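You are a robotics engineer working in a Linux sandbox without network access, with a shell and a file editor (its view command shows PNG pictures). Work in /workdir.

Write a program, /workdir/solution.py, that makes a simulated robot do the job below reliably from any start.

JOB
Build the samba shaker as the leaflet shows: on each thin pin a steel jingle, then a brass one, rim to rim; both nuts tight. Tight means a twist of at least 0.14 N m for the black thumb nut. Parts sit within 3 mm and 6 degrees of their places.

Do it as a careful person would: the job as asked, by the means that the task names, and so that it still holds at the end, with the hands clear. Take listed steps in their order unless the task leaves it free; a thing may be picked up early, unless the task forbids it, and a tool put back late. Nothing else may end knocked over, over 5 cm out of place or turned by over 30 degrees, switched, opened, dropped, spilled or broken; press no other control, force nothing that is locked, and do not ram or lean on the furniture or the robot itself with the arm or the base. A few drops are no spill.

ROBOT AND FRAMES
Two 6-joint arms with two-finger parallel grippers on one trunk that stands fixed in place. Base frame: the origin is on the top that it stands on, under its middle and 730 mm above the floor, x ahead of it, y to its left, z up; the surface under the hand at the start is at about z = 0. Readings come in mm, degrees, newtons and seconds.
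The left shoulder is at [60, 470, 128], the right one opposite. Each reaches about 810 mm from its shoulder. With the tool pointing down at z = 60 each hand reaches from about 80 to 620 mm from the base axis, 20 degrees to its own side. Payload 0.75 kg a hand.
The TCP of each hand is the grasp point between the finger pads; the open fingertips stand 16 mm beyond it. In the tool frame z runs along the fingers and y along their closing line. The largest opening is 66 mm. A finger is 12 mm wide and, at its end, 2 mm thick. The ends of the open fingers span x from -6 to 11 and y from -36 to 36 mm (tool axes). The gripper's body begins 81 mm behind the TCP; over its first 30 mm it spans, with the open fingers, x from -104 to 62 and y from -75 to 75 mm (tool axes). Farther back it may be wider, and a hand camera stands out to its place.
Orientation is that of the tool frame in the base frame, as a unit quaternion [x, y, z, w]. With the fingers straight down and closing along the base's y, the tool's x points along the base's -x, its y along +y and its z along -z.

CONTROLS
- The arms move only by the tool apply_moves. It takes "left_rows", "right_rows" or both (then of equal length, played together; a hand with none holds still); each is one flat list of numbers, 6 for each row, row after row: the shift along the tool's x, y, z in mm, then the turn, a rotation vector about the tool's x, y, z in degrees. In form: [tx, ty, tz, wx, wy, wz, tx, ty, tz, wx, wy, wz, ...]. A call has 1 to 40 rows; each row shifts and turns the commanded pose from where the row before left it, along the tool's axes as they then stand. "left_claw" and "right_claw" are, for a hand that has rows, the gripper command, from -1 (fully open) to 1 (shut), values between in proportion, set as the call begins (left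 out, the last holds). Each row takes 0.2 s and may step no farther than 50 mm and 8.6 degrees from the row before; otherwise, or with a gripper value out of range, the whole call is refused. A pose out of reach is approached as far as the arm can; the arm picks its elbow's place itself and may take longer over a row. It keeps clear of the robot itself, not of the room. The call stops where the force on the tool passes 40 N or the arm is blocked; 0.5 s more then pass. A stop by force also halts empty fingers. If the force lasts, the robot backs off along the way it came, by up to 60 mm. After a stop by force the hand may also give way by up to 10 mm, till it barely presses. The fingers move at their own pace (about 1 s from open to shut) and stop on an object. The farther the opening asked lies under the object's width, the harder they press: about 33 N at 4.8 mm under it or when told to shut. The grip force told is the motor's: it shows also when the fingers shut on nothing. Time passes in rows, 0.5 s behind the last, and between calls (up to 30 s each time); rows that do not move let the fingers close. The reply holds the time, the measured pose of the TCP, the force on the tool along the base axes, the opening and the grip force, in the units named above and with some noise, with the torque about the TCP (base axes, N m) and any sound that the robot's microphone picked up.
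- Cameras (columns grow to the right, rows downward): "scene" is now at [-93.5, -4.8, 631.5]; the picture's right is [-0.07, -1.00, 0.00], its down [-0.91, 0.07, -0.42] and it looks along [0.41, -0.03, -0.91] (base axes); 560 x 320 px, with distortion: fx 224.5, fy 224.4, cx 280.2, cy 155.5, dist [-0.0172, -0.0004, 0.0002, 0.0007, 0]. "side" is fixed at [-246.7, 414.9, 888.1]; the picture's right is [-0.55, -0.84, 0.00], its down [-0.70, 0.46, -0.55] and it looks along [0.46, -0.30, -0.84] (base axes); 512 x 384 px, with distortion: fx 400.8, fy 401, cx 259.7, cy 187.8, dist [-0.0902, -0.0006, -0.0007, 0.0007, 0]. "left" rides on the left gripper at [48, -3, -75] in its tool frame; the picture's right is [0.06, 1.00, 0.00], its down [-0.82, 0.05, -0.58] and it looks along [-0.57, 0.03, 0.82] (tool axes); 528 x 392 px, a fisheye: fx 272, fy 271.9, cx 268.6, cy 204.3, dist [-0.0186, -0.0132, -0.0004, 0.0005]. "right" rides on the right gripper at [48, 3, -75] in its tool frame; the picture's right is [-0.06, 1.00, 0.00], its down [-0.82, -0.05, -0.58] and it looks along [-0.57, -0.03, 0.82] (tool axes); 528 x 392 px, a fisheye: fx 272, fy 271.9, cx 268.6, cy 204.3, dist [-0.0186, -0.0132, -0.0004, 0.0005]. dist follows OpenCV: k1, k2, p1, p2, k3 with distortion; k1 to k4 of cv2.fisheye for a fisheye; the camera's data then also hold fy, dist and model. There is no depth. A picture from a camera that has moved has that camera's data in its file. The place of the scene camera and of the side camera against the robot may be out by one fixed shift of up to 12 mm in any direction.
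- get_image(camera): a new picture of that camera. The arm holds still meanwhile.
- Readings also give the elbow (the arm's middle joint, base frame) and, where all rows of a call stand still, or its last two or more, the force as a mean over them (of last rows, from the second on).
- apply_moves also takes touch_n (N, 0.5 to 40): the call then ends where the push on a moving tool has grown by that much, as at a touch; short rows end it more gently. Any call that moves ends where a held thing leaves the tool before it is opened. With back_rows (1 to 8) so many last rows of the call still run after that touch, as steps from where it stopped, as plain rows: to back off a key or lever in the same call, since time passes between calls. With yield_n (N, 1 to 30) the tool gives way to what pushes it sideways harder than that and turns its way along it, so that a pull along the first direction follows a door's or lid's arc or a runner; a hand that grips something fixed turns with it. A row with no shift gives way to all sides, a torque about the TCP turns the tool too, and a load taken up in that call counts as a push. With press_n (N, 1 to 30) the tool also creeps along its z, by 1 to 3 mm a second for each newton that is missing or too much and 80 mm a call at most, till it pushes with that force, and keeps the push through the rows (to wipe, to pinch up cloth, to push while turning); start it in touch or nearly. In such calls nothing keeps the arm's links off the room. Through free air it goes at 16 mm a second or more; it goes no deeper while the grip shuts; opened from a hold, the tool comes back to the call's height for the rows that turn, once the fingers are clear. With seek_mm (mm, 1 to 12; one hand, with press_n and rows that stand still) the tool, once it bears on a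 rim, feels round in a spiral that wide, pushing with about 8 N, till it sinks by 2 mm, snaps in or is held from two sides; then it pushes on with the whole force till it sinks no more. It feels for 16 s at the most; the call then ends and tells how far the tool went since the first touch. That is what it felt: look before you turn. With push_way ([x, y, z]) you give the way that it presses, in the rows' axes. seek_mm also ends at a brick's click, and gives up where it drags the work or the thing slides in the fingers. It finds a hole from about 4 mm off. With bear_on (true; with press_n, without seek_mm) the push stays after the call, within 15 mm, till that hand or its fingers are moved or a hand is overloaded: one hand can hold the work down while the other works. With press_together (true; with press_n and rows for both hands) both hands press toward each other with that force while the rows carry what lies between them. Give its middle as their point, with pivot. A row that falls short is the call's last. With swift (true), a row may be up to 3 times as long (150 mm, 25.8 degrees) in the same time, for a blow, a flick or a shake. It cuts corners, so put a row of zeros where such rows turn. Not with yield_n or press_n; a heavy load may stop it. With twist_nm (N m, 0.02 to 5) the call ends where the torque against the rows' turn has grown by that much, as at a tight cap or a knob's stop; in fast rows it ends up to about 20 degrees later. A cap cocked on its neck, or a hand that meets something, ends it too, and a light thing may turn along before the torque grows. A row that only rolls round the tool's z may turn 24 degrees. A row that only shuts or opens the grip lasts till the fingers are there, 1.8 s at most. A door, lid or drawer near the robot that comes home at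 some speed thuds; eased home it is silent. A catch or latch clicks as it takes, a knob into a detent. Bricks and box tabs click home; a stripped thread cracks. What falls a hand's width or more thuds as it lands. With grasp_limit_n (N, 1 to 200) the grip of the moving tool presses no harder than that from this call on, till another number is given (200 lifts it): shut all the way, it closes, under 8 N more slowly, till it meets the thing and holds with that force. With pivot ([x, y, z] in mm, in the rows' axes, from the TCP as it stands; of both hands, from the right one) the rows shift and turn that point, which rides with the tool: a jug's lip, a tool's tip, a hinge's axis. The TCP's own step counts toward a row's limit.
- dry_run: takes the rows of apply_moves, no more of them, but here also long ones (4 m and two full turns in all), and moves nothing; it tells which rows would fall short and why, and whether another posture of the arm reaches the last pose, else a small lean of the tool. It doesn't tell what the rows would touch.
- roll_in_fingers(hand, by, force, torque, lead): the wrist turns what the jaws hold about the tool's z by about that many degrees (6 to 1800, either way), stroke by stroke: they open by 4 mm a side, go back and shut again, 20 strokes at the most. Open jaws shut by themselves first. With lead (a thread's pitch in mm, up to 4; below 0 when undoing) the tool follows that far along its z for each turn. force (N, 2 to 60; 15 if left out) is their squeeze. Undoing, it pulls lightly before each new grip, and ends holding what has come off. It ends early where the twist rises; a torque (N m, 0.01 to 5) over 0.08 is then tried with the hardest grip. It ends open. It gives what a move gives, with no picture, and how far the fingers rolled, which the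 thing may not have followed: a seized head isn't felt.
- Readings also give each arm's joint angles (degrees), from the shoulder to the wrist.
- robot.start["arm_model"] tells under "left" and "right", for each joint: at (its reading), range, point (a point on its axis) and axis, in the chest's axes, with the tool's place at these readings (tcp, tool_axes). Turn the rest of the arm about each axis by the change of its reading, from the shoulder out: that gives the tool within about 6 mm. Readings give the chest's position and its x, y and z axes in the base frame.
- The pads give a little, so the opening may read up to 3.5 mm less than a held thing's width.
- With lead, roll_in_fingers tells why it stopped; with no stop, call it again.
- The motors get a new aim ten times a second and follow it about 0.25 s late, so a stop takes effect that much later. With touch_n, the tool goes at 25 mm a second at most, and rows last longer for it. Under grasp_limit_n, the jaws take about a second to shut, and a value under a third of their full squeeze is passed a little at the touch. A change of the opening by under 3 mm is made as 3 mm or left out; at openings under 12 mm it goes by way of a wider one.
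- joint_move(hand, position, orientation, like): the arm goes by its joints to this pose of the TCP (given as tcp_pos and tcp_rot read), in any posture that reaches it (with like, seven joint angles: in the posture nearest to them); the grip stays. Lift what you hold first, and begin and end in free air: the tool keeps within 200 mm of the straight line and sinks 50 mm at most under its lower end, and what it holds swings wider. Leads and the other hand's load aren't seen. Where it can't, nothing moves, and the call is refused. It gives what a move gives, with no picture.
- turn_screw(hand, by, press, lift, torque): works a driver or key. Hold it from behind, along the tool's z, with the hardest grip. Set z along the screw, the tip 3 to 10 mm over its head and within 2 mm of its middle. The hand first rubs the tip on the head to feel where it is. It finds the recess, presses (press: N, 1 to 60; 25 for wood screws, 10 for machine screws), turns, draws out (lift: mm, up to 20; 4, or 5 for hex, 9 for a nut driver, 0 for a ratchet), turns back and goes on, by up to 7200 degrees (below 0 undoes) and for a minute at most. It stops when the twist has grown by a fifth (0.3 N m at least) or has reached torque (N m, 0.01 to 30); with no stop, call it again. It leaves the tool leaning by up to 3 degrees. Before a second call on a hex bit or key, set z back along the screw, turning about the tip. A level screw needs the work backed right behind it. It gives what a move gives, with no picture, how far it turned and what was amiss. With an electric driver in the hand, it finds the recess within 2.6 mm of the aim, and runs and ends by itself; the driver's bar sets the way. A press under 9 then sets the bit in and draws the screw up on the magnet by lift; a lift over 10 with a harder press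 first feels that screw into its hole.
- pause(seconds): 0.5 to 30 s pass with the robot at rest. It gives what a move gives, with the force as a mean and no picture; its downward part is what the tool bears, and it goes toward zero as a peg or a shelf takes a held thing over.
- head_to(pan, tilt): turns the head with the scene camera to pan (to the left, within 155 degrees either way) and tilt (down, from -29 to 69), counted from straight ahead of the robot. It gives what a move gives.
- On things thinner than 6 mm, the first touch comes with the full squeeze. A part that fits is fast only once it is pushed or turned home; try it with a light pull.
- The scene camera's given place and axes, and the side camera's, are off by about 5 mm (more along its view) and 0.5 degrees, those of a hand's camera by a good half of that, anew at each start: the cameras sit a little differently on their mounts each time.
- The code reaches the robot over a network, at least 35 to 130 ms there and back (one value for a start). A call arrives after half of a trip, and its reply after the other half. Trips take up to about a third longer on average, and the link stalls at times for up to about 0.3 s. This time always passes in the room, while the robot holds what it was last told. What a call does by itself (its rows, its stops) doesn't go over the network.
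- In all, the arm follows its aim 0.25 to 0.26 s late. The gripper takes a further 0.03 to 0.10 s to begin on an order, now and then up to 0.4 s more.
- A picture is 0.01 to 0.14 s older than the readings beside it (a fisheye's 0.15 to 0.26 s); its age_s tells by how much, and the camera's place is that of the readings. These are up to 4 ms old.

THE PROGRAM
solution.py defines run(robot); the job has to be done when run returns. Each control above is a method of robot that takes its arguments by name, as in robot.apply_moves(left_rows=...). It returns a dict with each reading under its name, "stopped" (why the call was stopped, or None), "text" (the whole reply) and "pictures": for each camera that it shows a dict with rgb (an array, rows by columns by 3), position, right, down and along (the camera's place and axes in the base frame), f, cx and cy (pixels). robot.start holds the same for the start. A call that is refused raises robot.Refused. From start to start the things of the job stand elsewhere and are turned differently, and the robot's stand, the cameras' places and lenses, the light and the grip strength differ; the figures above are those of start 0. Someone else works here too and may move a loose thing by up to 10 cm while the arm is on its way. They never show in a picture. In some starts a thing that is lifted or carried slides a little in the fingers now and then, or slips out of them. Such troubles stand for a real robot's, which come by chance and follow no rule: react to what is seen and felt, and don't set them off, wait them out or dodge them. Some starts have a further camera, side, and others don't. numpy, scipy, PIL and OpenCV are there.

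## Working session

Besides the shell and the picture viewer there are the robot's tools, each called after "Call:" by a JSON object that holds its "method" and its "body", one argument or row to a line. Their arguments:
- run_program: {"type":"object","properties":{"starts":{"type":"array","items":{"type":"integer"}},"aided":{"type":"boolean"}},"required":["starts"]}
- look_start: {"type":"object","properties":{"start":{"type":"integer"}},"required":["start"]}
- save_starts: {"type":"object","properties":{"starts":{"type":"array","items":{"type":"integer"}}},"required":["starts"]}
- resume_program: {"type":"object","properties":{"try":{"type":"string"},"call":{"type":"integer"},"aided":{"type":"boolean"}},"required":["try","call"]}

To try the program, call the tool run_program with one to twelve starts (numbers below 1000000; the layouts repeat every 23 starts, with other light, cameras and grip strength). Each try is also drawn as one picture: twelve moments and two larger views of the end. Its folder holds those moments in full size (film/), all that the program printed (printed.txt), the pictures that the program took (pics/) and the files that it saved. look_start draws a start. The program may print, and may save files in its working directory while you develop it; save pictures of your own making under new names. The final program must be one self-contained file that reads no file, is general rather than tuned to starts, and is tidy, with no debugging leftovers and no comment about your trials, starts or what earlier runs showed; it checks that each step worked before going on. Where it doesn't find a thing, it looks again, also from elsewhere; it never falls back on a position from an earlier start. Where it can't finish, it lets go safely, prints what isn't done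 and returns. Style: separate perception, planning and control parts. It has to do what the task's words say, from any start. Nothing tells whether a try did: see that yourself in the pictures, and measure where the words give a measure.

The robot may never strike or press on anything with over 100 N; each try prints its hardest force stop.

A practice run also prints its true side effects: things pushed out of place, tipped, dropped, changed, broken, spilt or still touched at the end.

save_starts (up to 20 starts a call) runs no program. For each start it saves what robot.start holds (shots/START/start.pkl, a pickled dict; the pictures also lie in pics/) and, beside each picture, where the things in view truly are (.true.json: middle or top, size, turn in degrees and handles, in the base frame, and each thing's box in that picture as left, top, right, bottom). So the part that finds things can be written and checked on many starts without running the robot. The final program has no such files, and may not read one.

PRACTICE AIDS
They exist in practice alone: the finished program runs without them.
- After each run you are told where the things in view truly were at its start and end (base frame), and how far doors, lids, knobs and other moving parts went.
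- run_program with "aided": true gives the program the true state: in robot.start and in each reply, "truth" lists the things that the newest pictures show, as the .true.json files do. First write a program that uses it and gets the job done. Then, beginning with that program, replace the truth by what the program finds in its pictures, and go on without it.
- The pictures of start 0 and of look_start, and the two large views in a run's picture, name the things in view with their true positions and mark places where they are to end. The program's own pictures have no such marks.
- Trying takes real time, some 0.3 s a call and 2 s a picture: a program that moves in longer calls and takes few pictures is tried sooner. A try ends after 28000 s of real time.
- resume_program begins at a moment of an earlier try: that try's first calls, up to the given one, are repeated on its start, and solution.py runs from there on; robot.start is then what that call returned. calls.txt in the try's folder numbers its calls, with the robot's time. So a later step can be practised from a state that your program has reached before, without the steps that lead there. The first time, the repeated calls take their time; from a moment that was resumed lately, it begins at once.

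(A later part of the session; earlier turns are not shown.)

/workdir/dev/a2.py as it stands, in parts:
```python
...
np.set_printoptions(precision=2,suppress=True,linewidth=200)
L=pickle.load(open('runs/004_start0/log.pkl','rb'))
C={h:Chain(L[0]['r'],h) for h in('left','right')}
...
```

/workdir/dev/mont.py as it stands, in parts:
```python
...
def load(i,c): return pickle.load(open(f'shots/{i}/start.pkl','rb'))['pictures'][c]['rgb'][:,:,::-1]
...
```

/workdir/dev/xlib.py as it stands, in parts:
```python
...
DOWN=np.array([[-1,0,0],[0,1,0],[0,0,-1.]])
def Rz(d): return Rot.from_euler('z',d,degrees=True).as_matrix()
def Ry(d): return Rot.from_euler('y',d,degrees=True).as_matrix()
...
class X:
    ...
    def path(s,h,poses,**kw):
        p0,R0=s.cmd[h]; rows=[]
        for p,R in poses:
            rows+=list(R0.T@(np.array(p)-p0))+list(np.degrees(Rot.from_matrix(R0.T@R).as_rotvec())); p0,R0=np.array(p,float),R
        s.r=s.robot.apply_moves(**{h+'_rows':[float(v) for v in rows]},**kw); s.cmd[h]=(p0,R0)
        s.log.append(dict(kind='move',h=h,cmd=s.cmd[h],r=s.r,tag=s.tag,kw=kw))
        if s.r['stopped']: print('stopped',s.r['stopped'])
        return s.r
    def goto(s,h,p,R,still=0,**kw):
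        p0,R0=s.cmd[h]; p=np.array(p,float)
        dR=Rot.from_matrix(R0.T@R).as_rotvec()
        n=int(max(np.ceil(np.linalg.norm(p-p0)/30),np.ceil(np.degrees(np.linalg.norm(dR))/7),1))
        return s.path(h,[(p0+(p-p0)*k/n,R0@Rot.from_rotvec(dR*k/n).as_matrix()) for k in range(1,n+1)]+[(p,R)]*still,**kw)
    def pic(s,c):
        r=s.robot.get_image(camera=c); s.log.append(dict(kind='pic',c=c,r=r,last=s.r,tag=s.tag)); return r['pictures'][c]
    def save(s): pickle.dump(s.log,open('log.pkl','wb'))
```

View /workdir/view/a.png

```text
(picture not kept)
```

```bash
cd /workdir; mkdir -p src; cat > src/a_geom.py <<'E'
import itertools

import cv2
import numpy as np
from scipy.spatial.transform import Rotation

# ======================================================================================
# GEOMETRY: poses are 4 x 4 matrices, lengths are in mm
# ======================================================================================

UP = np.array([0.0, 0.0, 1.0])


def pose(position=(0, 0, 0), rotation=np.eye(3)):
    result = np.eye(4)
    result[:3, :3], result[:3, 3] = rotation, position
    return result


def turn(vector):
    """Rotation matrix of a rotation vector in radians."""
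    return cv2.Rodrigues(np.asarray(vector, float))[0]


def turn_vector(rotation):
    return Rotation.from_matrix(rotation).as_rotvec()


def flat_pose(x, y, yaw=0.0, z=0.0):
    return pose((x, y, z), turn(UP * yaw))


def yaw_of(frame):
    return float(np.arctan2(frame[1, 0], frame[0, 0]))


def inverse(frame):
    return pose(-frame[:3, :3].T @ frame[:3, 3], frame[:3, :3].T)


def place(frame, points):
    """Points given in a frame, expressed in that frame's parent."""
    return np.asarray(points, float) @ frame[:3, :3].T + frame[:3, 3]


def shifted(frame, shift):
    return pose(frame[:3, 3] + shift, frame[:3, :3])


def stepped(frame, step):
    """The frame after a shift and a turn (six numbers) in its own axes."""
    return frame @ pose(step[:3], turn(step[3:]))


def step_between(a, b):
    relative = inverse(a) @ b
    return np.r_[relative[:3, 3], turn_vector(relative[:3, :3])]


def unit(vectors):
    vectors = np.asarray(vectors, float)
    return vectors / (np.linalg.norm(vectors, axis=-1, keepdims=True) + 1e-12)


def wrapped(angle, period=2 * np.pi):
    return (angle + period / 2) % period - period / 2


def angle_between(a, b):
    return float(np.degrees(np.arccos(np.clip(unit(a) @ unit(b), -1, 1))))


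def nearest_rotation(matrix):
    u, _, vt = np.linalg.svd(matrix)
    return u @ vt

E
cat > dev/v0.py <<'E'
import sys; sys.path.insert(0,'/workdir/src')
from a_geom import *
def smooth(x,a,b): return np.clip((x-a)/(b-a),0,1)
class Picture:
    def __init__(s,d):
        s.rgb=np.asarray(d['rgb'],np.float32); s.h,s.w=s.rgb.shape[:2]
        s.read=pose(d['position'],nearest_rotation(np.array([d['right'],d['down'],d['along']]).T))
        s.f=np.array([d['f'],d['fy']]); s.c=np.array([d['cx'],d['cy']]); s.k=np.array(d['dist']); s.fish=d['model']=='fisheye'
        g=np.stack(np.meshgrid(np.arange(0,s.w,4),np.arange(0,s.h,4)),-1).reshape(-1,2)
        r=s.rays(g)@s.read[:3,:3].T; t=-s.read[2,3]/np.minimum(r[:,2],-1e-6); hit=s.read[:3,3]+r*t[:,None]
        c=s.rgb[g[:,1],g[:,0]]; ok=(abs(hit[:,0]-150)<300)&(abs(hit[:,1])<550)&(c.min(1)>0.55*c.max(1))&(c[:,1]>70)
        c=c[ok]; c=c[c[:,1]>=np.percentile(c[:,1],35)]; s.table=np.median(c,0)
        n=(cv2.GaussianBlur(s.rgb,(0,0),0.7)+4)/(s.table+4); s.n=n
        u=np.log(n[...,0]/n[...,1]); v=np.log(n[...,2]/n[...,1]); l=n.max(2); s.u,s.v,s.l=u,v,l
        lit=smooth(l,0.12,0.24)
        s.m=dict(green=smooth(-u,0.15,0.4)*smooth(l,.1,.2), red=smooth(u,0.4,0.7)*smooth(v,-0.6,-0.4)*lit,
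          yellow=smooth(-v,0.35,0.7)*smooth(u,-0.15,0)*smooth(-u,-.6,-.45)*lit, wood=smooth(u,0.1,0.2)*smooth(-u,-.75,-.6)*smooth(v,-.65,-.5)*lit, dark=smooth(-l,-0.5,-0.3))
    def project(s,P):
        if s.fish:
            r=np.hypot(P[...,0],P[...,1])+1e-9; th=np.arctan2(r,P[...,2]); t2=np.minimum(th,1.4)**2; k=s.k
            return P[...,:2]*(th*(1+t2*(k[0]+t2*(k[1]+t2*(k[2]+t2*k[3]))))/r)[...,None]*s.f+s.c
        x=P[...,0]/P[...,2];y=P[...,1]/P[...,2];r2=x*x+y*y;k=s.k;g=1+r2*(k[0]+r2*(k[1]+r2*k[4]))
        return np.stack([x*g+2*k[2]*x*y+k[3]*(r2+2*x*x),y*g+k[2]*(r2+2*y*y)+2*k[3]*x*y],-1)*s.f+s.c
    def rays(s,px):
        q=(np.asarray(px,float)-s.c)/s.f
        if s.fish:
            r=np.linalg.norm(q,axis=-1)+1e-9; th=r.copy();k=s.k
            for _ in range(8): t2=th*th; th=r/(1+t2*(k[0]+t2*(k[1]+t2*(k[2]+t2*k[3]))))
            return np.concatenate([q*(np.sin(th)/r)[...,None],np.cos(th)[...,None]],-1)
        q=cv2.undistortPoints(q.reshape(-1,1,2),np.eye(3),s.k).reshape(q.shape)
        return unit(np.concatenate([q,np.ones(q.shape[:-1]+(1,))],-1))
def sample(im,px): return cv2.remap(im,px[...,0].astype(np.float32),px[...,1].astype(np.float32),cv2.INTER_LINEAR,borderMode=cv2.BORDER_REPLICATE)
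def box_edges(a,b,z0,z1,r,eye,step=5):
    """silhouette of a rounded box: fixed sampling, outward normals"""
    lo=np.array([-a+r,-b+r,z0+r]);hi=np.array([a-r,b-r,z1-r]); P=[];N=[]
    for ax in range(3):
        o=[i for i in range(3) if i!=ax]
        for s0 in(0,1):
            for s1 in(0,1):
                c=np.zeros(3); c[o[0]]=(lo,hi)[s0][o[0]]; c[o[1]]=(lo,hi)[s1][o[1]]
                f0=(eye[o[0]]-c[o[0]])*(2*s0-1)>0; f1=(eye[o[1]]-c[o[1]])*(2*s1-1)>0
                if f0==f1: continue
                n=(60 if a>100 else 26,8 if b<30 else 26,2)[ax]
                p=np.tile(c,(n,1)); p[:,ax]=lo[ax]+(hi[ax]-lo[ax])*(np.arange(n)+.5)/n
                nn=unit(np.cross(np.eye(3)[ax],p-eye)); out=np.zeros(3); out[o[0]]=2*s0-1; out[o[1]]=2*s1-1
                nn*=np.sign(nn@out)[:,None]; P.append(p+r*nn);N.append(nn)
    return np.vstack(P),np.vstack(N)
def circle_edges(c,r,eye,n=12,sign=1):
    a=np.arange(n)*2*np.pi/n; o=np.c_[np.cos(a),np.sin(a),0*a]; p=np.array(c)+r*o
    nn=unit(np.cross(np.cross(UP,o),p-eye)); nn*=np.sign((nn*o).sum(1))[:,None]*sign
    return p,nn
def cyl_edges(r,z0,z1,eye):
    a0=np.arctan2(eye[1],eye[0]); d=np.hypot(eye[0],eye[1]); h=np.arccos(min(r/d,1))
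    a=np.r_[a0+np.linspace(h,2*np.pi-h,14),a0+np.linspace(-h,h,10)]; o=np.c_[np.cos(a),np.sin(a),0*a]; p=o*r; p[:14,2]=z1;p[14:,2]=z0
    nn=unit(np.cross(np.cross(UP,o),p-eye)); nn*=np.sign((nn*o).sum(1))[:,None]
    P=[p];N=[nn]
    for s in(-1,1):
        o=np.array([np.cos(a0+s*h),np.sin(a0+s*h),0]); P.append(o*r+np.linspace(z0,z1,7)[1:-1,None]*UP); N.append(np.tile(o,(5,1)))
    return np.vstack(P),np.vstack(N)
def find(pic,mat,px,nrm,reach):
    s=np.arange(-reach-3,reach+3.01,0.5); L=px[:,None]+s[None,:,None]*nrm[:,None]
    m=sample(pic.m[mat],L); c=np.cumsum(np.c_[np.zeros(len(m)),m],1); k=np.arange(6,len(s)-6)
    sc=((c[:,k]-c[:,k-5])-(c[:,k+6]-c[:,k+1]))/5
    b=np.argmax(sc-0.25*(s[k]/reach)**2,1); ok=sc[np.arange(len(b)),b]>0.45; d=s[k][b]
    t=np.arange(-2.5,2.51,0.5)
    for _ in range(3):
        p=sample(pic.rgb,px[:,None]+(d[:,None]+t)[...,None]*nrm[:,None]); ci=p[:,:2].mean(1);co=p[:,-2:].mean(1); w=(ci-co)
        f=((p-co[:,None])*w[:,None]).sum(2)/((w*w).sum(1)[:,None]+1e-6)
        d=d+np.clip(np.clip(f[:,1:-1],-.1,1.1).sum(1)*0.5-2.25,-1,1)
    q=px+d[:,None]*nrm; ok&=(np.linalg.norm(w,axis=1)>18)&(q>3).all(1)&(q<[pic.w-4,pic.h-4]).all(1)
    out=q+4*nrm; ok&=np.linalg.norm(out-pic.c,axis=1)<272 if pic.fish else True
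    return d,ok,sample(pic.m['dark'],(q+3*nrm)[:,None])[:,0]
E
cat > dev/ba.py <<'E'
import sys,pickle; sys.path.insert(0,'dev')
from v0 import *
np.set_printoptions(precision=2,suppress=True,linewidth=200)
L=pickle.load(open(sys.argv[1] if len(sys.argv)>1 else 'runs/004_start0/log.pkl','rb'))
ents=[e for e in L if e['kind']=='pic']
G=dict(bar_a=155,bar_b=18,bar_h=12,bar_r=1,rail_b=18,rail_r=.5,h0=140,h1=95,h2=35,rb=3.7,rs=2.8,board_h=12,board_a=68,board_r=1,sp_r=8,f=0,cx=0,cy=0,k1=0,
  fx=161,fy=28,fa=-89,rx=286,ry=45,ra=-86,b1x=294.75,b1y=308,b1a=-82,b2x=272,b2y=-251,b2a=-89,s1x=97,s1y=279,s2x=340,s2y=80,s3x=294,s3y=-365)
names=list(G); g0=np.array([G[k] for k in names],float)
sig=np.array([ {'f':1,'cx':1,'cy':1,'k1':.005}.get(k,0.4 if names.index(k)>18 else 3) for k in names])
def edges(g,cam):
    G=dict(zip(names,g)); out=[]
    def add(mat,T,fn,tag):
        eye=place(inverse(T),cam[:3,3]); p,n=fn(eye); out.append((mat,place(T,p),n@T[:3,:3].T,tag))
    add('green',flat_pose(G['fx'],G['fy'],np.radians(G['fa'])),lambda e:box_edges(G['bar_a'],G['bar_b'],0,G['bar_h'],G['bar_r'],e),'bar')
    T=flat_pose(G['rx'],G['ry'],np.radians(G['ra']))
    add('yellow',T,lambda e:box_edges(155,G['rail_b'],0,10,G['rail_r'],e),'rail')
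    for x,r in((0,'rb'),(G['h0'],'rb'),(-G['h0'],'rb'),(G['h1'],'rs'),(-G['h1'],'rs'),(G['h2'],'rs'),(-G['h2'],'rs')):
        add('yellow',T,lambda e:circle_edges([x,0,10],G[r],e,8,-1),'hole')
    for b in('b1','b2'): add('wood',flat_pose(G[b+'x'],G[b+'y'],np.radians(G[b+'a'])),lambda e:box_edges(G['board_a'],G['board_a'],0,G['board_h'],G['board_r'],e),'board')
    for b in('s1','s2','s3'): add('red',flat_pose(G[b+'x'],G[b+'y']),lambda e:cyl_edges(G['sp_r'],0,30,e),'sp')
    return out
pics=[Picture(e['r']['pictures'][e['c']]) for e in ents]; cams=[p.read.copy() for p in pics]
for p in pics: p.f0=p.f.copy();p.c0=p.c.copy();p.k0=p.k.copy()
def setk(p,g):
    i=names.index('f'); p.f=p.f0+g[i]; p.c=p.c0+g[i+1:i+3]; p.k=p.k0+[g[i+3],0,0,0]
def lin(p,cam,g,reach,shared):
    setk(p,g); E=edges(g,cam); ci=inverse(cam)
    P=np.vstack([e[1] for e in E]);N=np.vstack([e[2] for e in E]); mats=np.concatenate([[e[0]]*len(e[1]) for e in E]); tags=np.concatenate([[e[3]]*len(e[1]) for e in E])
    Pc=place(ci,P); px=p.project(Pc); 
    Tn=np.cross(N,P-cam[:3,3]); t=unit(p.project(place(ci,P+0.05*unit(Tn)))-px); n=np.c_[-t[:,1],t[:,0]]; n*=np.sign((n*(p.project(place(ci,P+.05*N))-px)).sum(1))[:,None]
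    vis=(px>0).all(1)&(px<[p.w,p.h]).all(1)&(Pc[:,2]>0); d=np.zeros(len(P)); ok=vis.copy()
    for m in set(mats[vis]):
        i=vis&(mats==m); d[i],o,dk=find(p,m,px[i],n[i],reach); ok[i]=o&((dk<0.5)|(tags[i]=='hole')|((tags[i]=='bar')&(abs(abs(place(inverse(flat_pose(g[19],g[20],np.radians(g[21]))),P[i])[:,0])-g[0])<1)))
    if reach>4: ok&=tags!='hole'
    Jc=np.stack([((p.project(place(inverse(stepped(cam,np.eye(6)[k]*1e-4)),P))-px)*n).sum(1)/1e-4 for k in range(6)],1)
    Jg=np.zeros((len(P),len(g)))
    if shared:
        for k in range(len(g)):
            g1=g.copy();g1[k]+=1e-4; setk(p,g1); P1=np.vstack([e[1] for e in edges(g1,cam)])
            if len(P1)==len(P): Jg[:,k]=((p.project(place(ci,P1))-px)*n).sum(1)/1e-4
        setk(p,g)
    return Jc[ok],Jg[ok],d[ok],px,n,ok,vis,tags[ok]
g=g0.copy()
for i,p in enumerate(pics):
    for reach in(35,30,25,20,15,10,10,6,6,4,4):
        Jc,_,d,*_=lin(p,cams[i],g,reach,False); x=np.zeros(6); W=np.diag(1/np.r_[[10]*3,[.06]*3]**2); e=step_between(cams[i],p.read)
        for _ in range(6):
            w=1/(1+((d-Jc@x)/(reach/4))**2)/(reach/2)**2; x=np.linalg.solve(Jc.T@(Jc*w[:,None])+W,Jc.T@(w*d)+W@e)
        cams[i]=stepped(cams[i],x)
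for it in range(7):
    n=len(g); H=np.diag(1/sig**2); b=H@(g0-g); S=[]; res=[]
    for i,p in enumerate(pics):
        reach=(12,8,6,4,3,3,3)[it]; Jc,Jg,d,*_=lin(p,cams[i],g,reach,True); w=1/(1+(d/(reach/6))**2); res.append((len(d),np.median(abs(d))))
        A=Jc.T@(Jc*w[:,None])+np.diag(1/np.r_[[50]*3,[.3]*3]**2); B=Jc.T@(Jg*w[:,None]); a=Jc.T@(w*d); Ai=np.linalg.inv(A)
        if it<4 or res[-1][1]<.4: H+=Jg.T@(Jg*w[:,None])-B.T@Ai@B; b+=Jg.T@(w*d)-B.T@Ai@a
        S.append((Ai,B,a))
    x=np.linalg.solve(H,b); g+=x
    for i,(Ai,B,a) in enumerate(S): cams[i]=stepped(cams[i],Ai@(a-B@x))
print({k:round(float(v),2) for k,v in zip(names,g)}); print(np.sqrt(np.diag(np.linalg.inv(H)))[:19],g[18])
for i,p in enumerate(pics):
    print(i,ents[i]['tag'],ents[i]['c'],res[i][0],'%.2f'%res[i][1],p.read[:3,3].round(1),cams[i][:3,3]-p.read[:3,3],np.degrees(turn_vector(cams[i][:3,:3]@p.read[:3,:3].T)))
pickle.dump((g,names,cams,ents,res),open('dev/ba.pkl','wb'))
E
time python3 dev/ba.py
```

```text
{'bar_a': 154.28, 'bar_b': 17.72, 'bar_h': 11.67, 'bar_r': -0.18, 'rail_b': 18.13, 'rail_r': 0.47, 'h0': 137.46, 'h1': 94.65, 'h2': 35.0, 'rb': 4.52, 'rs': 2.87, 'board_h': 9.82, 'board_a': 68.09, 'board_r': 1.91, 'sp_r': 7.06, 'f': -0.29, 'cx': 0.31, 'cy': -0.87, 'k1': -0.0, 'fx': 161.43, 'fy': 28.0, 'fa': -88.72, 'rx': 286.24, 'ry': 44.5, 'ra': -86.41, 'b1x': 294.81, 'b1y': 308.27, 'b1a': -81.77, 'b2x': 271.63, 'b2y': -251.13, 'b2a': -88.92, 's1x': 96.42, 's1y': 279.39, 's2x': 340.09, 's2y': 79.89, 's3x': 294.12, 's3y': -364.92}
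[0.32 0.04 0.49 0.61 0.08 0.17 1.13 1.62 3.   0.41 1.31 0.22 0.15 0.42 0.06 0.43 0.37 0.34 0.  ] -0.00042713157989672436
0 tri0 right 361 0.10 [154.1 -68.7 176.9] [ 5.33 -6.33  2.27] [-1.04  0.56 -2.53]
1 tri0 right 357 0.12 [157.  -68.6 176. ] [ 4.73 -6.02  2.19] [-1.05  0.58 -2.53]
2 tri0 right 347 0.11 [162.  -68.9 175.7] [ 4.79 -5.93  2.43] [-1.05  0.58 -2.54]
3 tri0 right 352 0.11 [162.2 -68.5 175.7] [ 4.92 -6.    2.46] [-1.07  0.58 -2.55]
4 tri0 right 353 0.12 [158.6 -67.2 175.7] [ 5.58 -6.32  2.15] [-1.04  0.6  -2.52]
5 tri0 right 354 0.11 [153.5 -66.2 174.7] [ 5.58 -6.42  2.38] [-1.06  0.57 -2.58]
6 tri0 right 352 0.11 [148.6 -66.  173.6] [ 5.54 -6.14  2.53] [-0.97  0.54 -2.55]
7 tri0 right 352 0.11 [144.9 -66.4 171.8] [ 5.68 -6.34  1.95] [-1.05  0.5  -2.57]
8 tri0 right 352 0.11 [144.8 -66.8 172. ] [ 5.45 -6.27  1.98] [-1.06  0.5  -2.54]
9 tri0 right 357 0.11 [149.4 -67.8 171.8] [ 4.81 -5.99  2.5 ] [-1.08  0.55 -2.51]
10 tri1 right 351 0.10 [151.8 -66.8 175.1] [ 5.21 -6.62  1.6 ] [-1.14  0.59 -2.54]
11 tri1 right 353 0.11 [153.1 -62.7 175.9] [ 5.14 -6.12  2.27] [-1.07  0.58 -2.53]
12 tri1 right 352 0.13 [154.  -58.2 175.7] [ 5.31 -6.47  2.5 ] [-1.04  0.59 -2.53]
13 tri1 right 352 0.12 [153.9 -58.9 173.3] [ 5.25 -5.92  2.75] [-1.01  0.55 -2.53]
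14 tri1 right 351 0.11 [153.  -62.5 169.9] [ 5.44 -5.87  2.18] [-1.05  0.56 -2.53]
15 tri1 right 350 0.11 [152.3 -66.3 169.1] [ 5.33 -6.21  2.42] [-1.07  0.57 -2.52]
16 tri1 right 353 0.10 [151.9 -72.4 170.7] [ 5.38 -5.58  2.05] [-1.11  0.56 -2.53]
17 tri1 right 351 0.11 [152.  -76.7 169.8] [ 5.26 -5.97  2.59] [-1.1   0.54 -2.54]
18 tri1 right 351 0.10 [152.2 -76.8 170.8] [ 5.27 -6.22  2.41] [-1.1   0.55 -2.55]
19 tri1 right 355 0.11 [153.3 -73.2 174.7] [ 5.16 -6.06  2.37] [-1.07  0.56 -2.55]
20 tri2 right 359 0.10 [154.  -70.1 176.9] [ 5.13 -6.02  2.07] [-1.03  0.53 -2.55]
21 tri2 right 360 0.11 [154.1 -69.5 180.7] [ 5.26 -6.22  2.19] [-1.08  0.6  -2.55]
22 tri2 right 358 0.12 [154.2 -69.4 182.9] [ 5.06 -6.26  2.31] [-1.05  0.57 -2.52]
23 tri2 right 361 0.12 [154.3 -68.  182.7] [ 5.26 -6.31  2.36] [-1.05  0.59 -2.52]
24 tri2 right 356 0.12 [154.6 -67.  180.5] [ 5.23 -5.95  3.4 ] [-1.03  0.61 -2.52]
25 tri2 right 356 0.11 [154.3 -66.7 177.8] [ 5.37 -6.23  2.64] [-1.05  0.61 -2.52]
26 tri2 right 353 0.12 [154.7 -66.4 172.7] [ 5.03 -6.25  2.58] [-1.07  0.62 -2.55]
27 tri2 right 343 0.11 [154.5 -66.5 167.8] [ 5.13 -6.17  2.51] [-1.06  0.59 -2.53]
28 tri2 right 349 0.11 [154.1 -67.8 168. ] [ 5.24 -6.3   2.19] [-1.04  0.57 -2.54]
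29 tri2 right 349 0.11 [153.7 -69.  169.6] [ 5.15 -6.25  1.59] [-1.1   0.54 -2.55]
30 views right 293 0.12 [120.5 -82.  173.6] [ 4.16 -3.63  4.19] [-1.14  0.98 -2.67]
31 views right 249 0.11 [121.5 -96.9 124.3] [ 5.2  -4.08  0.43] [ 0.22 -0.01 -2.78]
32 views right 210 0.15 [144.2 -94.1 101.7] [ 5.64 -4.06  0.73] [ 0.72 -0.09 -2.61]
33 views right 229 0.13 [148.6 -96.  145.7] [ 4.37 -4.12  0.14] [ 0.27  0.1  -2.74]
34 views right 269 0.11 [129.2 -98.6 217.9] [ 2.23 -3.06  0.91] [-1.03  0.26 -2.6 ]
35 views right 329 0.18 [141.8 -21.3 214.8] [ 4.2  -3.03  1.43] [-0.6   0.48 -2.76]
36 views right 229 0.11 [142.4  -6.6 134.6] [ 4.72 -4.07  0.38] [ 0.08  0.2  -2.78]
37 views right 172 0.14 [ 108.1 -210.3   96.7] [ 5.91 -4.11  0.41] [ 0.5  -0.11 -2.71]
38 views right 67 0.13 [ 192.5 -208.7  134.7] [ 0.93 -3.55  1.52] [-0.65  0.74 -2.63]
39 views right 97 0.10 [  31.8 -210.    83.5] [-0.91 -3.11  7.91] [ 0.07  0.44 -3.08]
40 views right 263 0.14 [295.5 -96.5 130.7] [ 3.46 -5.18  3.64] [-1.22  0.66 -2.56]
41 views right 123 0.14 [245.1 -26.9 130.3] [ 0.66 -1.91  6.17] [-0.43  0.72 -2.42]
42 views right 50 0.72 [ 242.7 -361.3  131.8] [ 0.14 -2.18 -0.05] [ 0.37  1.08 -2.82]
43 views left 154 0.23 [129.4 340.3  95. ] [10.98 -4.67  0.23] [ 0.24 -2.07  0.58]
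44 views left 67 0.44 [207.6 337.8 130.5] [ 4.52 -1.68 -4.25] [ 2.35 -0.69  0.22]
45 views left 194 0.13 [136.5 147.5 117.1] [ 9.63 -5.96 -1.15] [ 0.34 -1.9   0.84]
46 views left 153 0.51 [203.5 296.6 214.1] [ 4.03 -2.1  -5.  ] [ 2.48 -1.36  1.32]
47 views left 171 0.59 [203.  297.1 214.2] [ 1.78 -3.76 -5.31] [ 2.84 -1.77  1.62]
48 views left 168 0.53 [203.  297.  214.1] [14.99  0.91 -1.37] [1.82 1.74 1.09]
49 views left 156 0.63 [203.4 297.2 213.9] [ 4.75 -2.89 -4.57] [ 2.69 -1.14  1.39]
real	0m38.088s
user	0m37.166s
sys	0m0.913s
```

```bash
cd /workdir; cat > dev/rect.py <<'E'
import sys,pickle; sys.path.insert(0,'dev')
from v0 import *
g,names,cams,ents,res=pickle.load(open('dev/ba.pkl','rb')); G=dict(zip(names,g))
F=flat_pose(G['fx'],G['fy'],np.radians(G['fa'])); Rl=flat_pose(G['rx'],G['ry'],np.radians(G['ra']))
def rect(i,T,o,a,b,w,h,s):
    p=Picture(ents[i]['r']['pictures'][ents[i]['c']]); p.f=p.f+G['f']; p.c=p.c+[G['cx'],G['cy']]
    u,v=np.meshgrid(np.arange(w*s)/s,np.arange(h*s)/s); P=np.array(o)+u[...,None]*a+v[...,None]*b
    px=p.project(place(inverse(cams[i])@T,P)); return cv2.remap(p.rgb,px[...,0].astype(np.float32),px[...,1].astype(np.float32),cv2.INTER_CUBIC)
for i in(40,41,32,31,45,36):
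    im=rect(i,Rl,[-160,-8,10],np.array([1,0,0]),np.array([0,1,0]),320,16,10); y=im[...,0]
    out=[]
    for x in(-138,-95,-35,0,35,95,138):
        c=y[:,(x+152)*10:(x+168)*10]; bg=np.median(c[:,[0,-1]]); m=c<(bg+np.percentile(c,3))/2+0.12*bg
        if c.min()>.6*bg or bg<90: continue
        yy,xx=np.nonzero(m); out.append('(%.1f %.1f d %.1f x %.1f)'%(x-8+(xx.min()+xx.max())/20,(yy.min()+yy.max())/20-8,np.ptp(xx)/10,np.ptp(yy)/10))
    print(i,*out)
rows=[]
for i in(31,30,34,35):
    im=rect(i,F,[-20,0,70],np.array([1,0,0]),np.array([0,0,-1]),185,62,8)[...,::-1].clip(0,255).astype(np.uint8).copy()
    for z in(12,40,45,50,55,60,63):
        for x in(0,35,95,138):
            cv2.line(im,((x+20-9)*8,(70-z)*8),((x+20-5)*8,(70-z)*8),(255,0,255)); cv2.putText(im,str(z),((x+20-13)*8,(70-z)*8+4),0,.4,(255,0,255))
            for dx in(-3,0,3): cv2.circle(im,((x+20+dx)*8,(70-z)*8),1,(0,0,255),-1)
    rows.append(im)
cv2.imwrite('view/a.png',np.vstack(rows[:3]))
E
python3 dev/rect.py
```

```text
40 (-135.3 -0.3 d 9.9 x 8.0) (-95.5 -0.2 d 7.5 x 6.3) (-40.0 -0.2 d 5.9 x 5.8) (-0.7 -0.1 d 7.6 x 7.4) (39.5 -0.1 d 6.4 x 6.0) (94.6 0.1 d 6.2 x 6.1) (134.8 0.0 d 7.5 x 7.4)
41 (-95.0 -0.0 d 15.9 x 15.9) (-4.6 -0.8 d 6.8 x 7.8) (36.5 -0.8 d 6.5 x 6.3) (93.2 -0.6 d 6.3 x 6.4) (134.1 1.8 d 8.2 x 12.3)
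32 (-40.0 0.3 d 5.9 x 7.0) (-0.5 0.2 d 7.9 x 7.8) (39.6 0.2 d 6.6 x 6.7) (94.8 0.1 d 6.3 x 6.7) (134.9 0.2 d 7.6 x 8.0)
31 (-97.0 -2.0 d 11.9 x 12.0) (-39.8 0.2 d 6.5 x 7.5) (-0.3 0.2 d 7.9 x 8.0) (39.7 0.2 d 6.4 x 7.2) (92.5 2.2 d 11.0 x 11.3) (135.1 0.3 d 7.5 x 8.0)
45 (-134.8 0.3 d 7.8 x 7.7) (-94.6 0.2 d 6.2 x 6.3) (-39.5 0.1 d 6.4 x 6.5) (0.4 0.3 d 7.7 x 7.6) (40.1 0.2 d 5.5 x 6.5) (95.7 0.2 d 7.1 x 6.8) (135.8 0.2 d 8.5 x 7.9)
36 (-135.2 0.2 d 7.9 x 8.0) (-95.0 0.2 d 6.9 x 6.8) (-39.8 0.1 d 6.4 x 6.4) (0.3 0.0 d 7.6 x 7.8) (40.0 0.0 d 5.7 x 6.6) (95.3 0.0 d 6.4 x 6.6)
```

View /workdir/view/a.png

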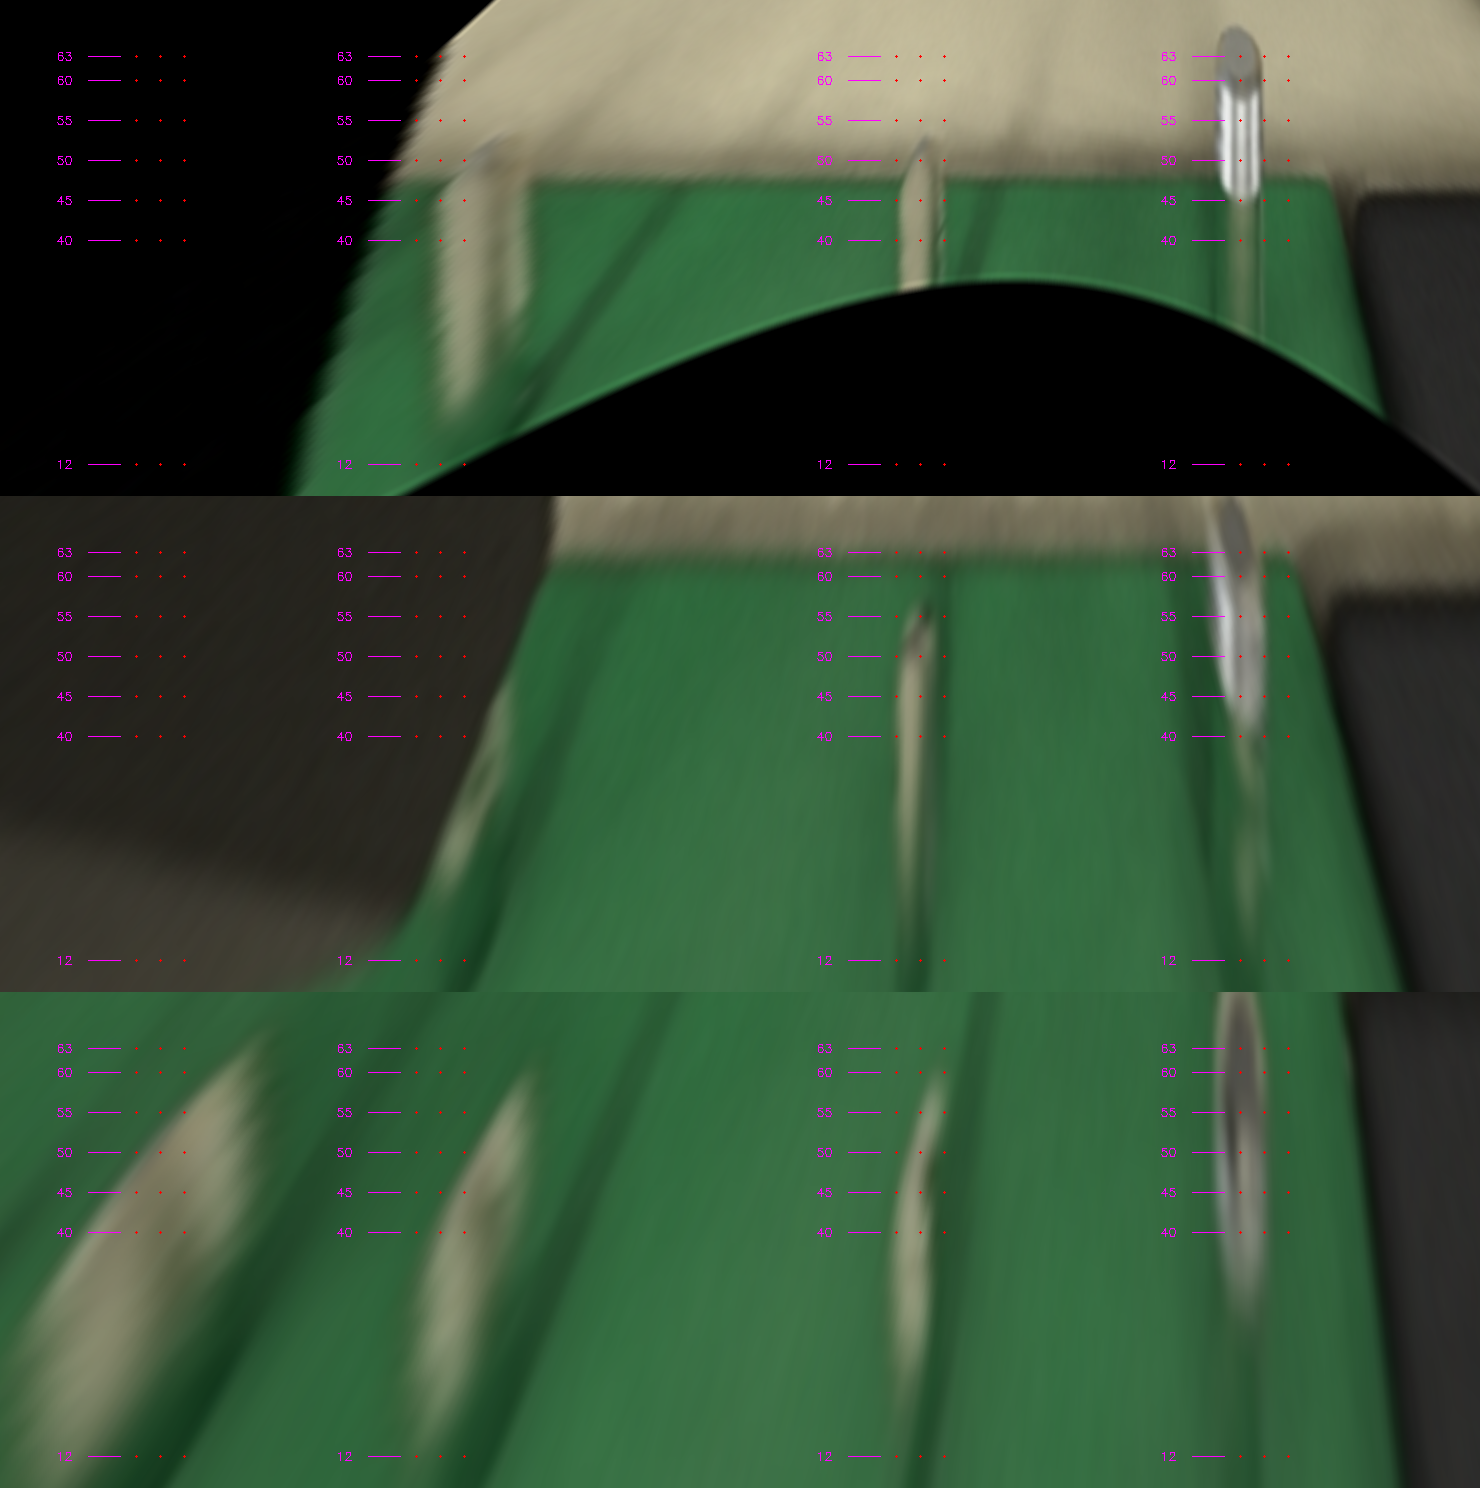

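```bash
cd /workdir; cat dev/xlib.py > solution.py; cat >> solution.py <<'E'
def run(robot):
    x=X(robot); rng=np.random.default_rng(1)
    T=robot.start['truth']; T=T['things'] if isinstance(T,dict) else T
    F=[t for t in T if 'frame' in t['name']][0]; c=np.array(F['centre'])
    print(str(robot.start['truth'])[:300])
    park={'left':[250,450,220],'right':[250,-450,220]}
    for h in park: x.goto(h,park[h],DOWN)
    x.pic('scene'); x.pic('side')
    for h,sg in(('left',1),('right',-1)):
        n=0
        while n<26:
            p=np.array([c[0]+rng.uniform(-110,90),c[1]+rng.uniform(-260,260),rng.uniform(95,190)])
            d=p[:2]-[60,470*sg]; r=np.linalg.norm(d)
            if r>545 or p[0]<140: continue
            to=np.r_[c[0]+40,c[1]]-p[:2]; yaw=np.degrees(np.arctan2(to[1],to[0]))+rng.uniform(-35,35)
            rad=np.degrees(np.arctan2(d[1],d[0]))
            if abs((yaw-rad+180)%360-180)>130: continue
            R=Rz(yaw)@Ry(-rng.choice([0,0,rng.uniform(0,20)]))@DOWN
            x.goto(h,p,Rz(rad)@DOWN); x.goto(h,p,R,still=3); x.pic(h); n+=1
            x.goto(h,p,Rz(rad)@DOWN)
        x.goto(h,park[h],DOWN)
    # what the dry run tells
    for p in ([70,-35,25],[60,-92,25],[-60,-327,25],[200,-443,20],[587,-141,25],[330,100,25]):
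        p0,R0=x.cmd['right']; up=np.array([p[0],p[1],150.])
        r=robot.dry_run(right_rows=list(R0.T@(up-p0))+[0,0,0]+list(R0.T@(np.array(p)-up))+[0,0,0]); print(p,{k:v for k,v in r.items() if k!='truth'})
    x.save()
E
```

```text
(no output)
```

Call:
{"method": "run_program", "body": {
  "starts": [1,10],
  "aided": true
}}

```text
start 1: the program ran to its end; ended at 306 s after 220 calls; force stops 0; side effects: none; picture: runs/005_start1/film.png
truly, at the start (base frame, mm): green shaker frame middle [309.0, -30.0, 32.0], turned -90.0 degrees; steel jingle middle [413.0, 197.0, 28.0], turned -84.0 degrees; steel jingle middle [491.0, 205.0, 28.0], turned -84.0 degrees; steel jingle middle [421.0, 120.0, 28.0], turned -84.0 degrees; steel jingle middle [499.0, 128.0, 28.0], turned -84.0 degrees; brass jingle middle [375.0, -342.0, 23.0], turned -91.0 degrees; brass jingle middle [453.0, -343.0, 23.0], turned -91.0 degrees; brass jingle middle [374.0, -420.0, 23.0], turned -91.0 degrees; brass jingle middle [452.0, -421.0, 23.0], turned -91.0 degrees; red spacer middle [124.0, 122.0, 15.0], turned 178.0 degrees; red spacer middle [224.0, -107.0, 15.0], turned -128.0 degrees; red spacer middle [222.0, -506.0, 15.0], turned -86.0 degrees; yellow top rail middle [444.0, -102.0, 5.0], turned -67.0 degrees; black thumb nut middle [358.0, -559.0, 10.0], turned -104.0 degrees; black thumb nut middle [297.0, -354.0, 10.0], turned -16.0 degrees; jingle peg board middle [456.0, 162.0, 16.0], turned -84.0 degrees
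truly, at the end (base frame, mm): green shaker frame middle [309.0, -30.0, 32.0], turned -90.0 degrees; steel jingle middle [413.0, 197.0, 28.0], turned -84.0 degrees; steel jingle middle [491.0, 205.0, 28.0], turned -84.0 degrees; steel jingle middle [421.0, 120.0, 28.0], turned -84.0 degrees; steel jingle middle [499.0, 128.0, 28.0], turned -84.0 degrees; brass jingle middle [375.0, -342.0, 23.0], turned -91.0 degrees; brass jingle middle [453.0, -343.0, 23.0], turned -91.0 degrees; brass jingle middle [374.0, -420.0, 23.0], turned -91.0 degrees; brass jingle middle [452.0, -421.0, 23.0], turned -91.0 degrees; red spacer middle [124.0, 122.0, 15.0], turned 178.0 degrees; red spacer middle [224.0, -107.0, 15.0], turned -128.0 degrees; red spacer middle [222.0, -506.0, 15.0], turned -86.0 degrees; yellow top rail middle [444.0, -102.0, 5.0], turned -67.0 degrees; black thumb nut middle [358.0, -559.0, 10.0], turned -104.0 degrees; black thumb nut middle [297.0, -354.0, 10.0], turned -16.0 degrees; jingle peg board middle [414.0, -382.0, 16.0], turned -91.0 degrees
[{'name': 'green shaker frame', 'centre': [309.0, -30.0, 32.0], 'size': [470.0, 36.0, 63.0], 'yaw': -90.0, 'tilt': 0, 'foot_top_z': [0.0, 63.0]}, {'name': 'steel jingle', 'centre': [413.0, 197.0, 28.0], 'size': [46.0, 46.0, 7.0], 'yaw': -84.0, 'tilt': 0, 'foot_top_z': [24.0, 31.0]}, {'name': 'steel 
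[70, -35, 25] {'stopped': None, 'text': 'every row is in reach', 'every row is in reach': '', 'pictures': {}}
[60, -92, 25] {'stopped': None, 'text': 'every row is in reach', 'every row is in reach': '', 'pictures': {}}
[-60, -327, 25] {'stopped': None, 'text': 'every row is in reach', 'every row is in reach': '', 'pictures': {}}
[200, -443, 20] {'stopped': None, 'text': 'every row is in reach', 'every row is in reach': '', 'pictures': {}}
[587, -141, 25] {'stopped': None, 'text': 'right hand would fall short: row 1, 2 (row 1: the arm is stretched; short by 65.0 mm and 0.0 degrees; no clear posture reaches the last pose from here; it does with the tool turned by [21.0, -21.0, 0.0] degrees about the base axes)', 'right hand would fall short': 'row 1, 2 (row 1: the arm is stretched; short by 65.0 mm and 0.0 degrees; no clear posture reaches the last pose from here; it does with the tool turned by [21.0, -21.0, 0.0] degrees about the base axes)', 'pictures': {}}
[330, 100, 25] {'stopped': None, 'text': 'right hand would fall short: row 1, 2 (row 1: the arm is stretched; short by 76.0 mm and 0.0 degrees; no clear posture reaches the last pose from here; it does with the tool turned by [30.0, 0.0, 0.0] degrees about the base axes)', 'right hand would fall short': 'row 1, 2 (row 1: the arm is stretched; short by 76.0 mm and 0.0 degrees; no clear posture reaches the last pose from here; it does with the tool turned by [30.0, 0.0, 0.0] degrees about the base axes)', 'pictures': {}}

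start 10: the program ran to its end; ended at 318 s after 220 calls; force stops 0; side effects: none; picture: runs/005_start10/film.png
truly, at the start (base frame, mm): green shaker frame middle [222.0, 99.0, 32.0], turned 95.0 degrees; steel jingle middle [325.0, 270.0, 28.0], turned -89.0 degrees; steel jingle middle [403.0, 271.0, 28.0], turned -89.0 degrees; steel jingle middle [326.0, 192.0, 28.0], turned -89.0 degrees; steel jingle middle [404.0, 193.0, 28.0], turned -89.0 degrees; brass jingle middle [441.0, -272.0, 23.0], turned -84.0 degrees; brass jingle middle [519.0, -263.0, 23.0], turned -84.0 degrees; brass jingle middle [449.0, -349.0, 23.0], turned -84.0 degrees; brass jingle middle [527.0, -341.0, 23.0], turned -84.0 degrees; red spacer middle [357.0, 67.0, 15.0], turned -90.0 degrees; red spacer middle [105.0, -105.0, 15.0], turned 106.0 degrees; red spacer middle [297.0, -351.0, 15.0], turned -100.0 degrees; yellow top rail middle [339.0, -129.0, 5.0], turned -92.0 degrees; black thumb nut middle [240.0, -468.0, 10.0], turned 99.0 degrees; black thumb nut middle [434.0, -440.0, 10.0], turned -98.0 degrees; jingle peg board middle [364.0, 231.0, 16.0], turned -89.0 degrees
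truly, at the end (base frame, mm): green shaker frame middle [222.0, 99.0, 32.0], turned 95.0 degrees; steel jingle middle [325.0, 270.0, 28.0], turned -89.0 degrees; steel jingle middle [403.0, 271.0, 28.0], turned -89.0 degrees; steel jingle middle [326.0, 192.0, 28.0], turned -89.0 degrees; steel jingle middle [404.0, 193.0, 28.0], turned -89.0 degrees; brass jingle middle [441.0, -272.0, 23.0], turned -84.0 degrees; brass jingle middle [519.0, -263.0, 23.0], turned -84.0 degrees; brass jingle middle [449.0, -349.0, 23.0], turned -84.0 degrees; brass jingle middle [527.0, -341.0, 23.0], turned -84.0 degrees; red spacer middle [357.0, 67.0, 15.0], turned -90.0 degrees; red spacer middle [105.0, -105.0, 15.0], turned 106.0 degrees; red spacer middle [297.0, -351.0, 15.0], turned -100.0 degrees; yellow top rail middle [339.0, -129.0, 5.0], turned -92.0 degrees; black thumb nut middle [240.0, -468.0, 10.0], turned 99.0 degrees; black thumb nut middle [434.0, -440.0, 10.0], turned -98.0 degrees; jingle peg board middle [364.0, 231.0, 16.0], turned -89.0 degrees
[{'name': 'green shaker frame', 'centre': [222.0, 99.0, 32.0], 'size': [470.0, 36.0, 63.0], 'yaw': 95.0, 'tilt': 0, 'foot_top_z': [0.0, 63.0]}, {'name': 'steel jingle', 'centre': [325.0, 270.0, 28.0], 'size': [46.0, 46.0, 7.0], 'yaw': -89.0, 'tilt': 0, 'foot_top_z': [24.0, 31.0]}, {'name': 'steel ji
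[70, -35, 25] {'stopped': None, 'text': 'every row is in reach', 'every row is in reach': '', 'pictures': {}}
[60, -92, 25] {'stopped': None, 'text': 'every row is in reach', 'every row is in reach': '', 'pictures': {}}
[-60, -327, 25] {'stopped': None, 'text': 'every row is in reach', 'every row is in reach': '', 'pictures': {}}
[200, -443, 20] {'stopped': None, 'text': 'every row is in reach', 'every row is in reach': '', 'pictures': {}}
[587, -141, 25] {'stopped': None, 'text': 'right hand would fall short: row 1, 2 (row 1: the arm is stretched; short by 65.0 mm and 0.0 degrees; no clear posture reaches the last pose from here; it does with the tool turned by [21.0, -21.0, 0.0] degrees about the base axes)', 'right hand would fall short': 'row 1, 2 (row 1: the arm is stretched; short by 65.0 mm and 0.0 degrees; no clear posture reaches the last pose from here; it does with the tool turned by [21.0, -21.0, 0.0] degrees about the base axes)', 'pictures': {}}
[330, 100, 25] {'stopped': None, 'text': 'right hand would fall short: row 1, 2 (row 1: the arm is stretched; short by 77.0 mm and 0.0 degrees; no clear posture reaches the last pose from here; it does with the tool turned by [30.0, 0.0, 0.0] degrees about the base axes)', 'right hand would fall short': 'row 1, 2 (row 1: the arm is stretched; short by 77.0 mm and 0.0 degrees; no clear posture reaches the last pose from here; it does with the tool turned by [30.0, 0.0, 0.0] degrees about the base axes)', 'pictures': {}}
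```

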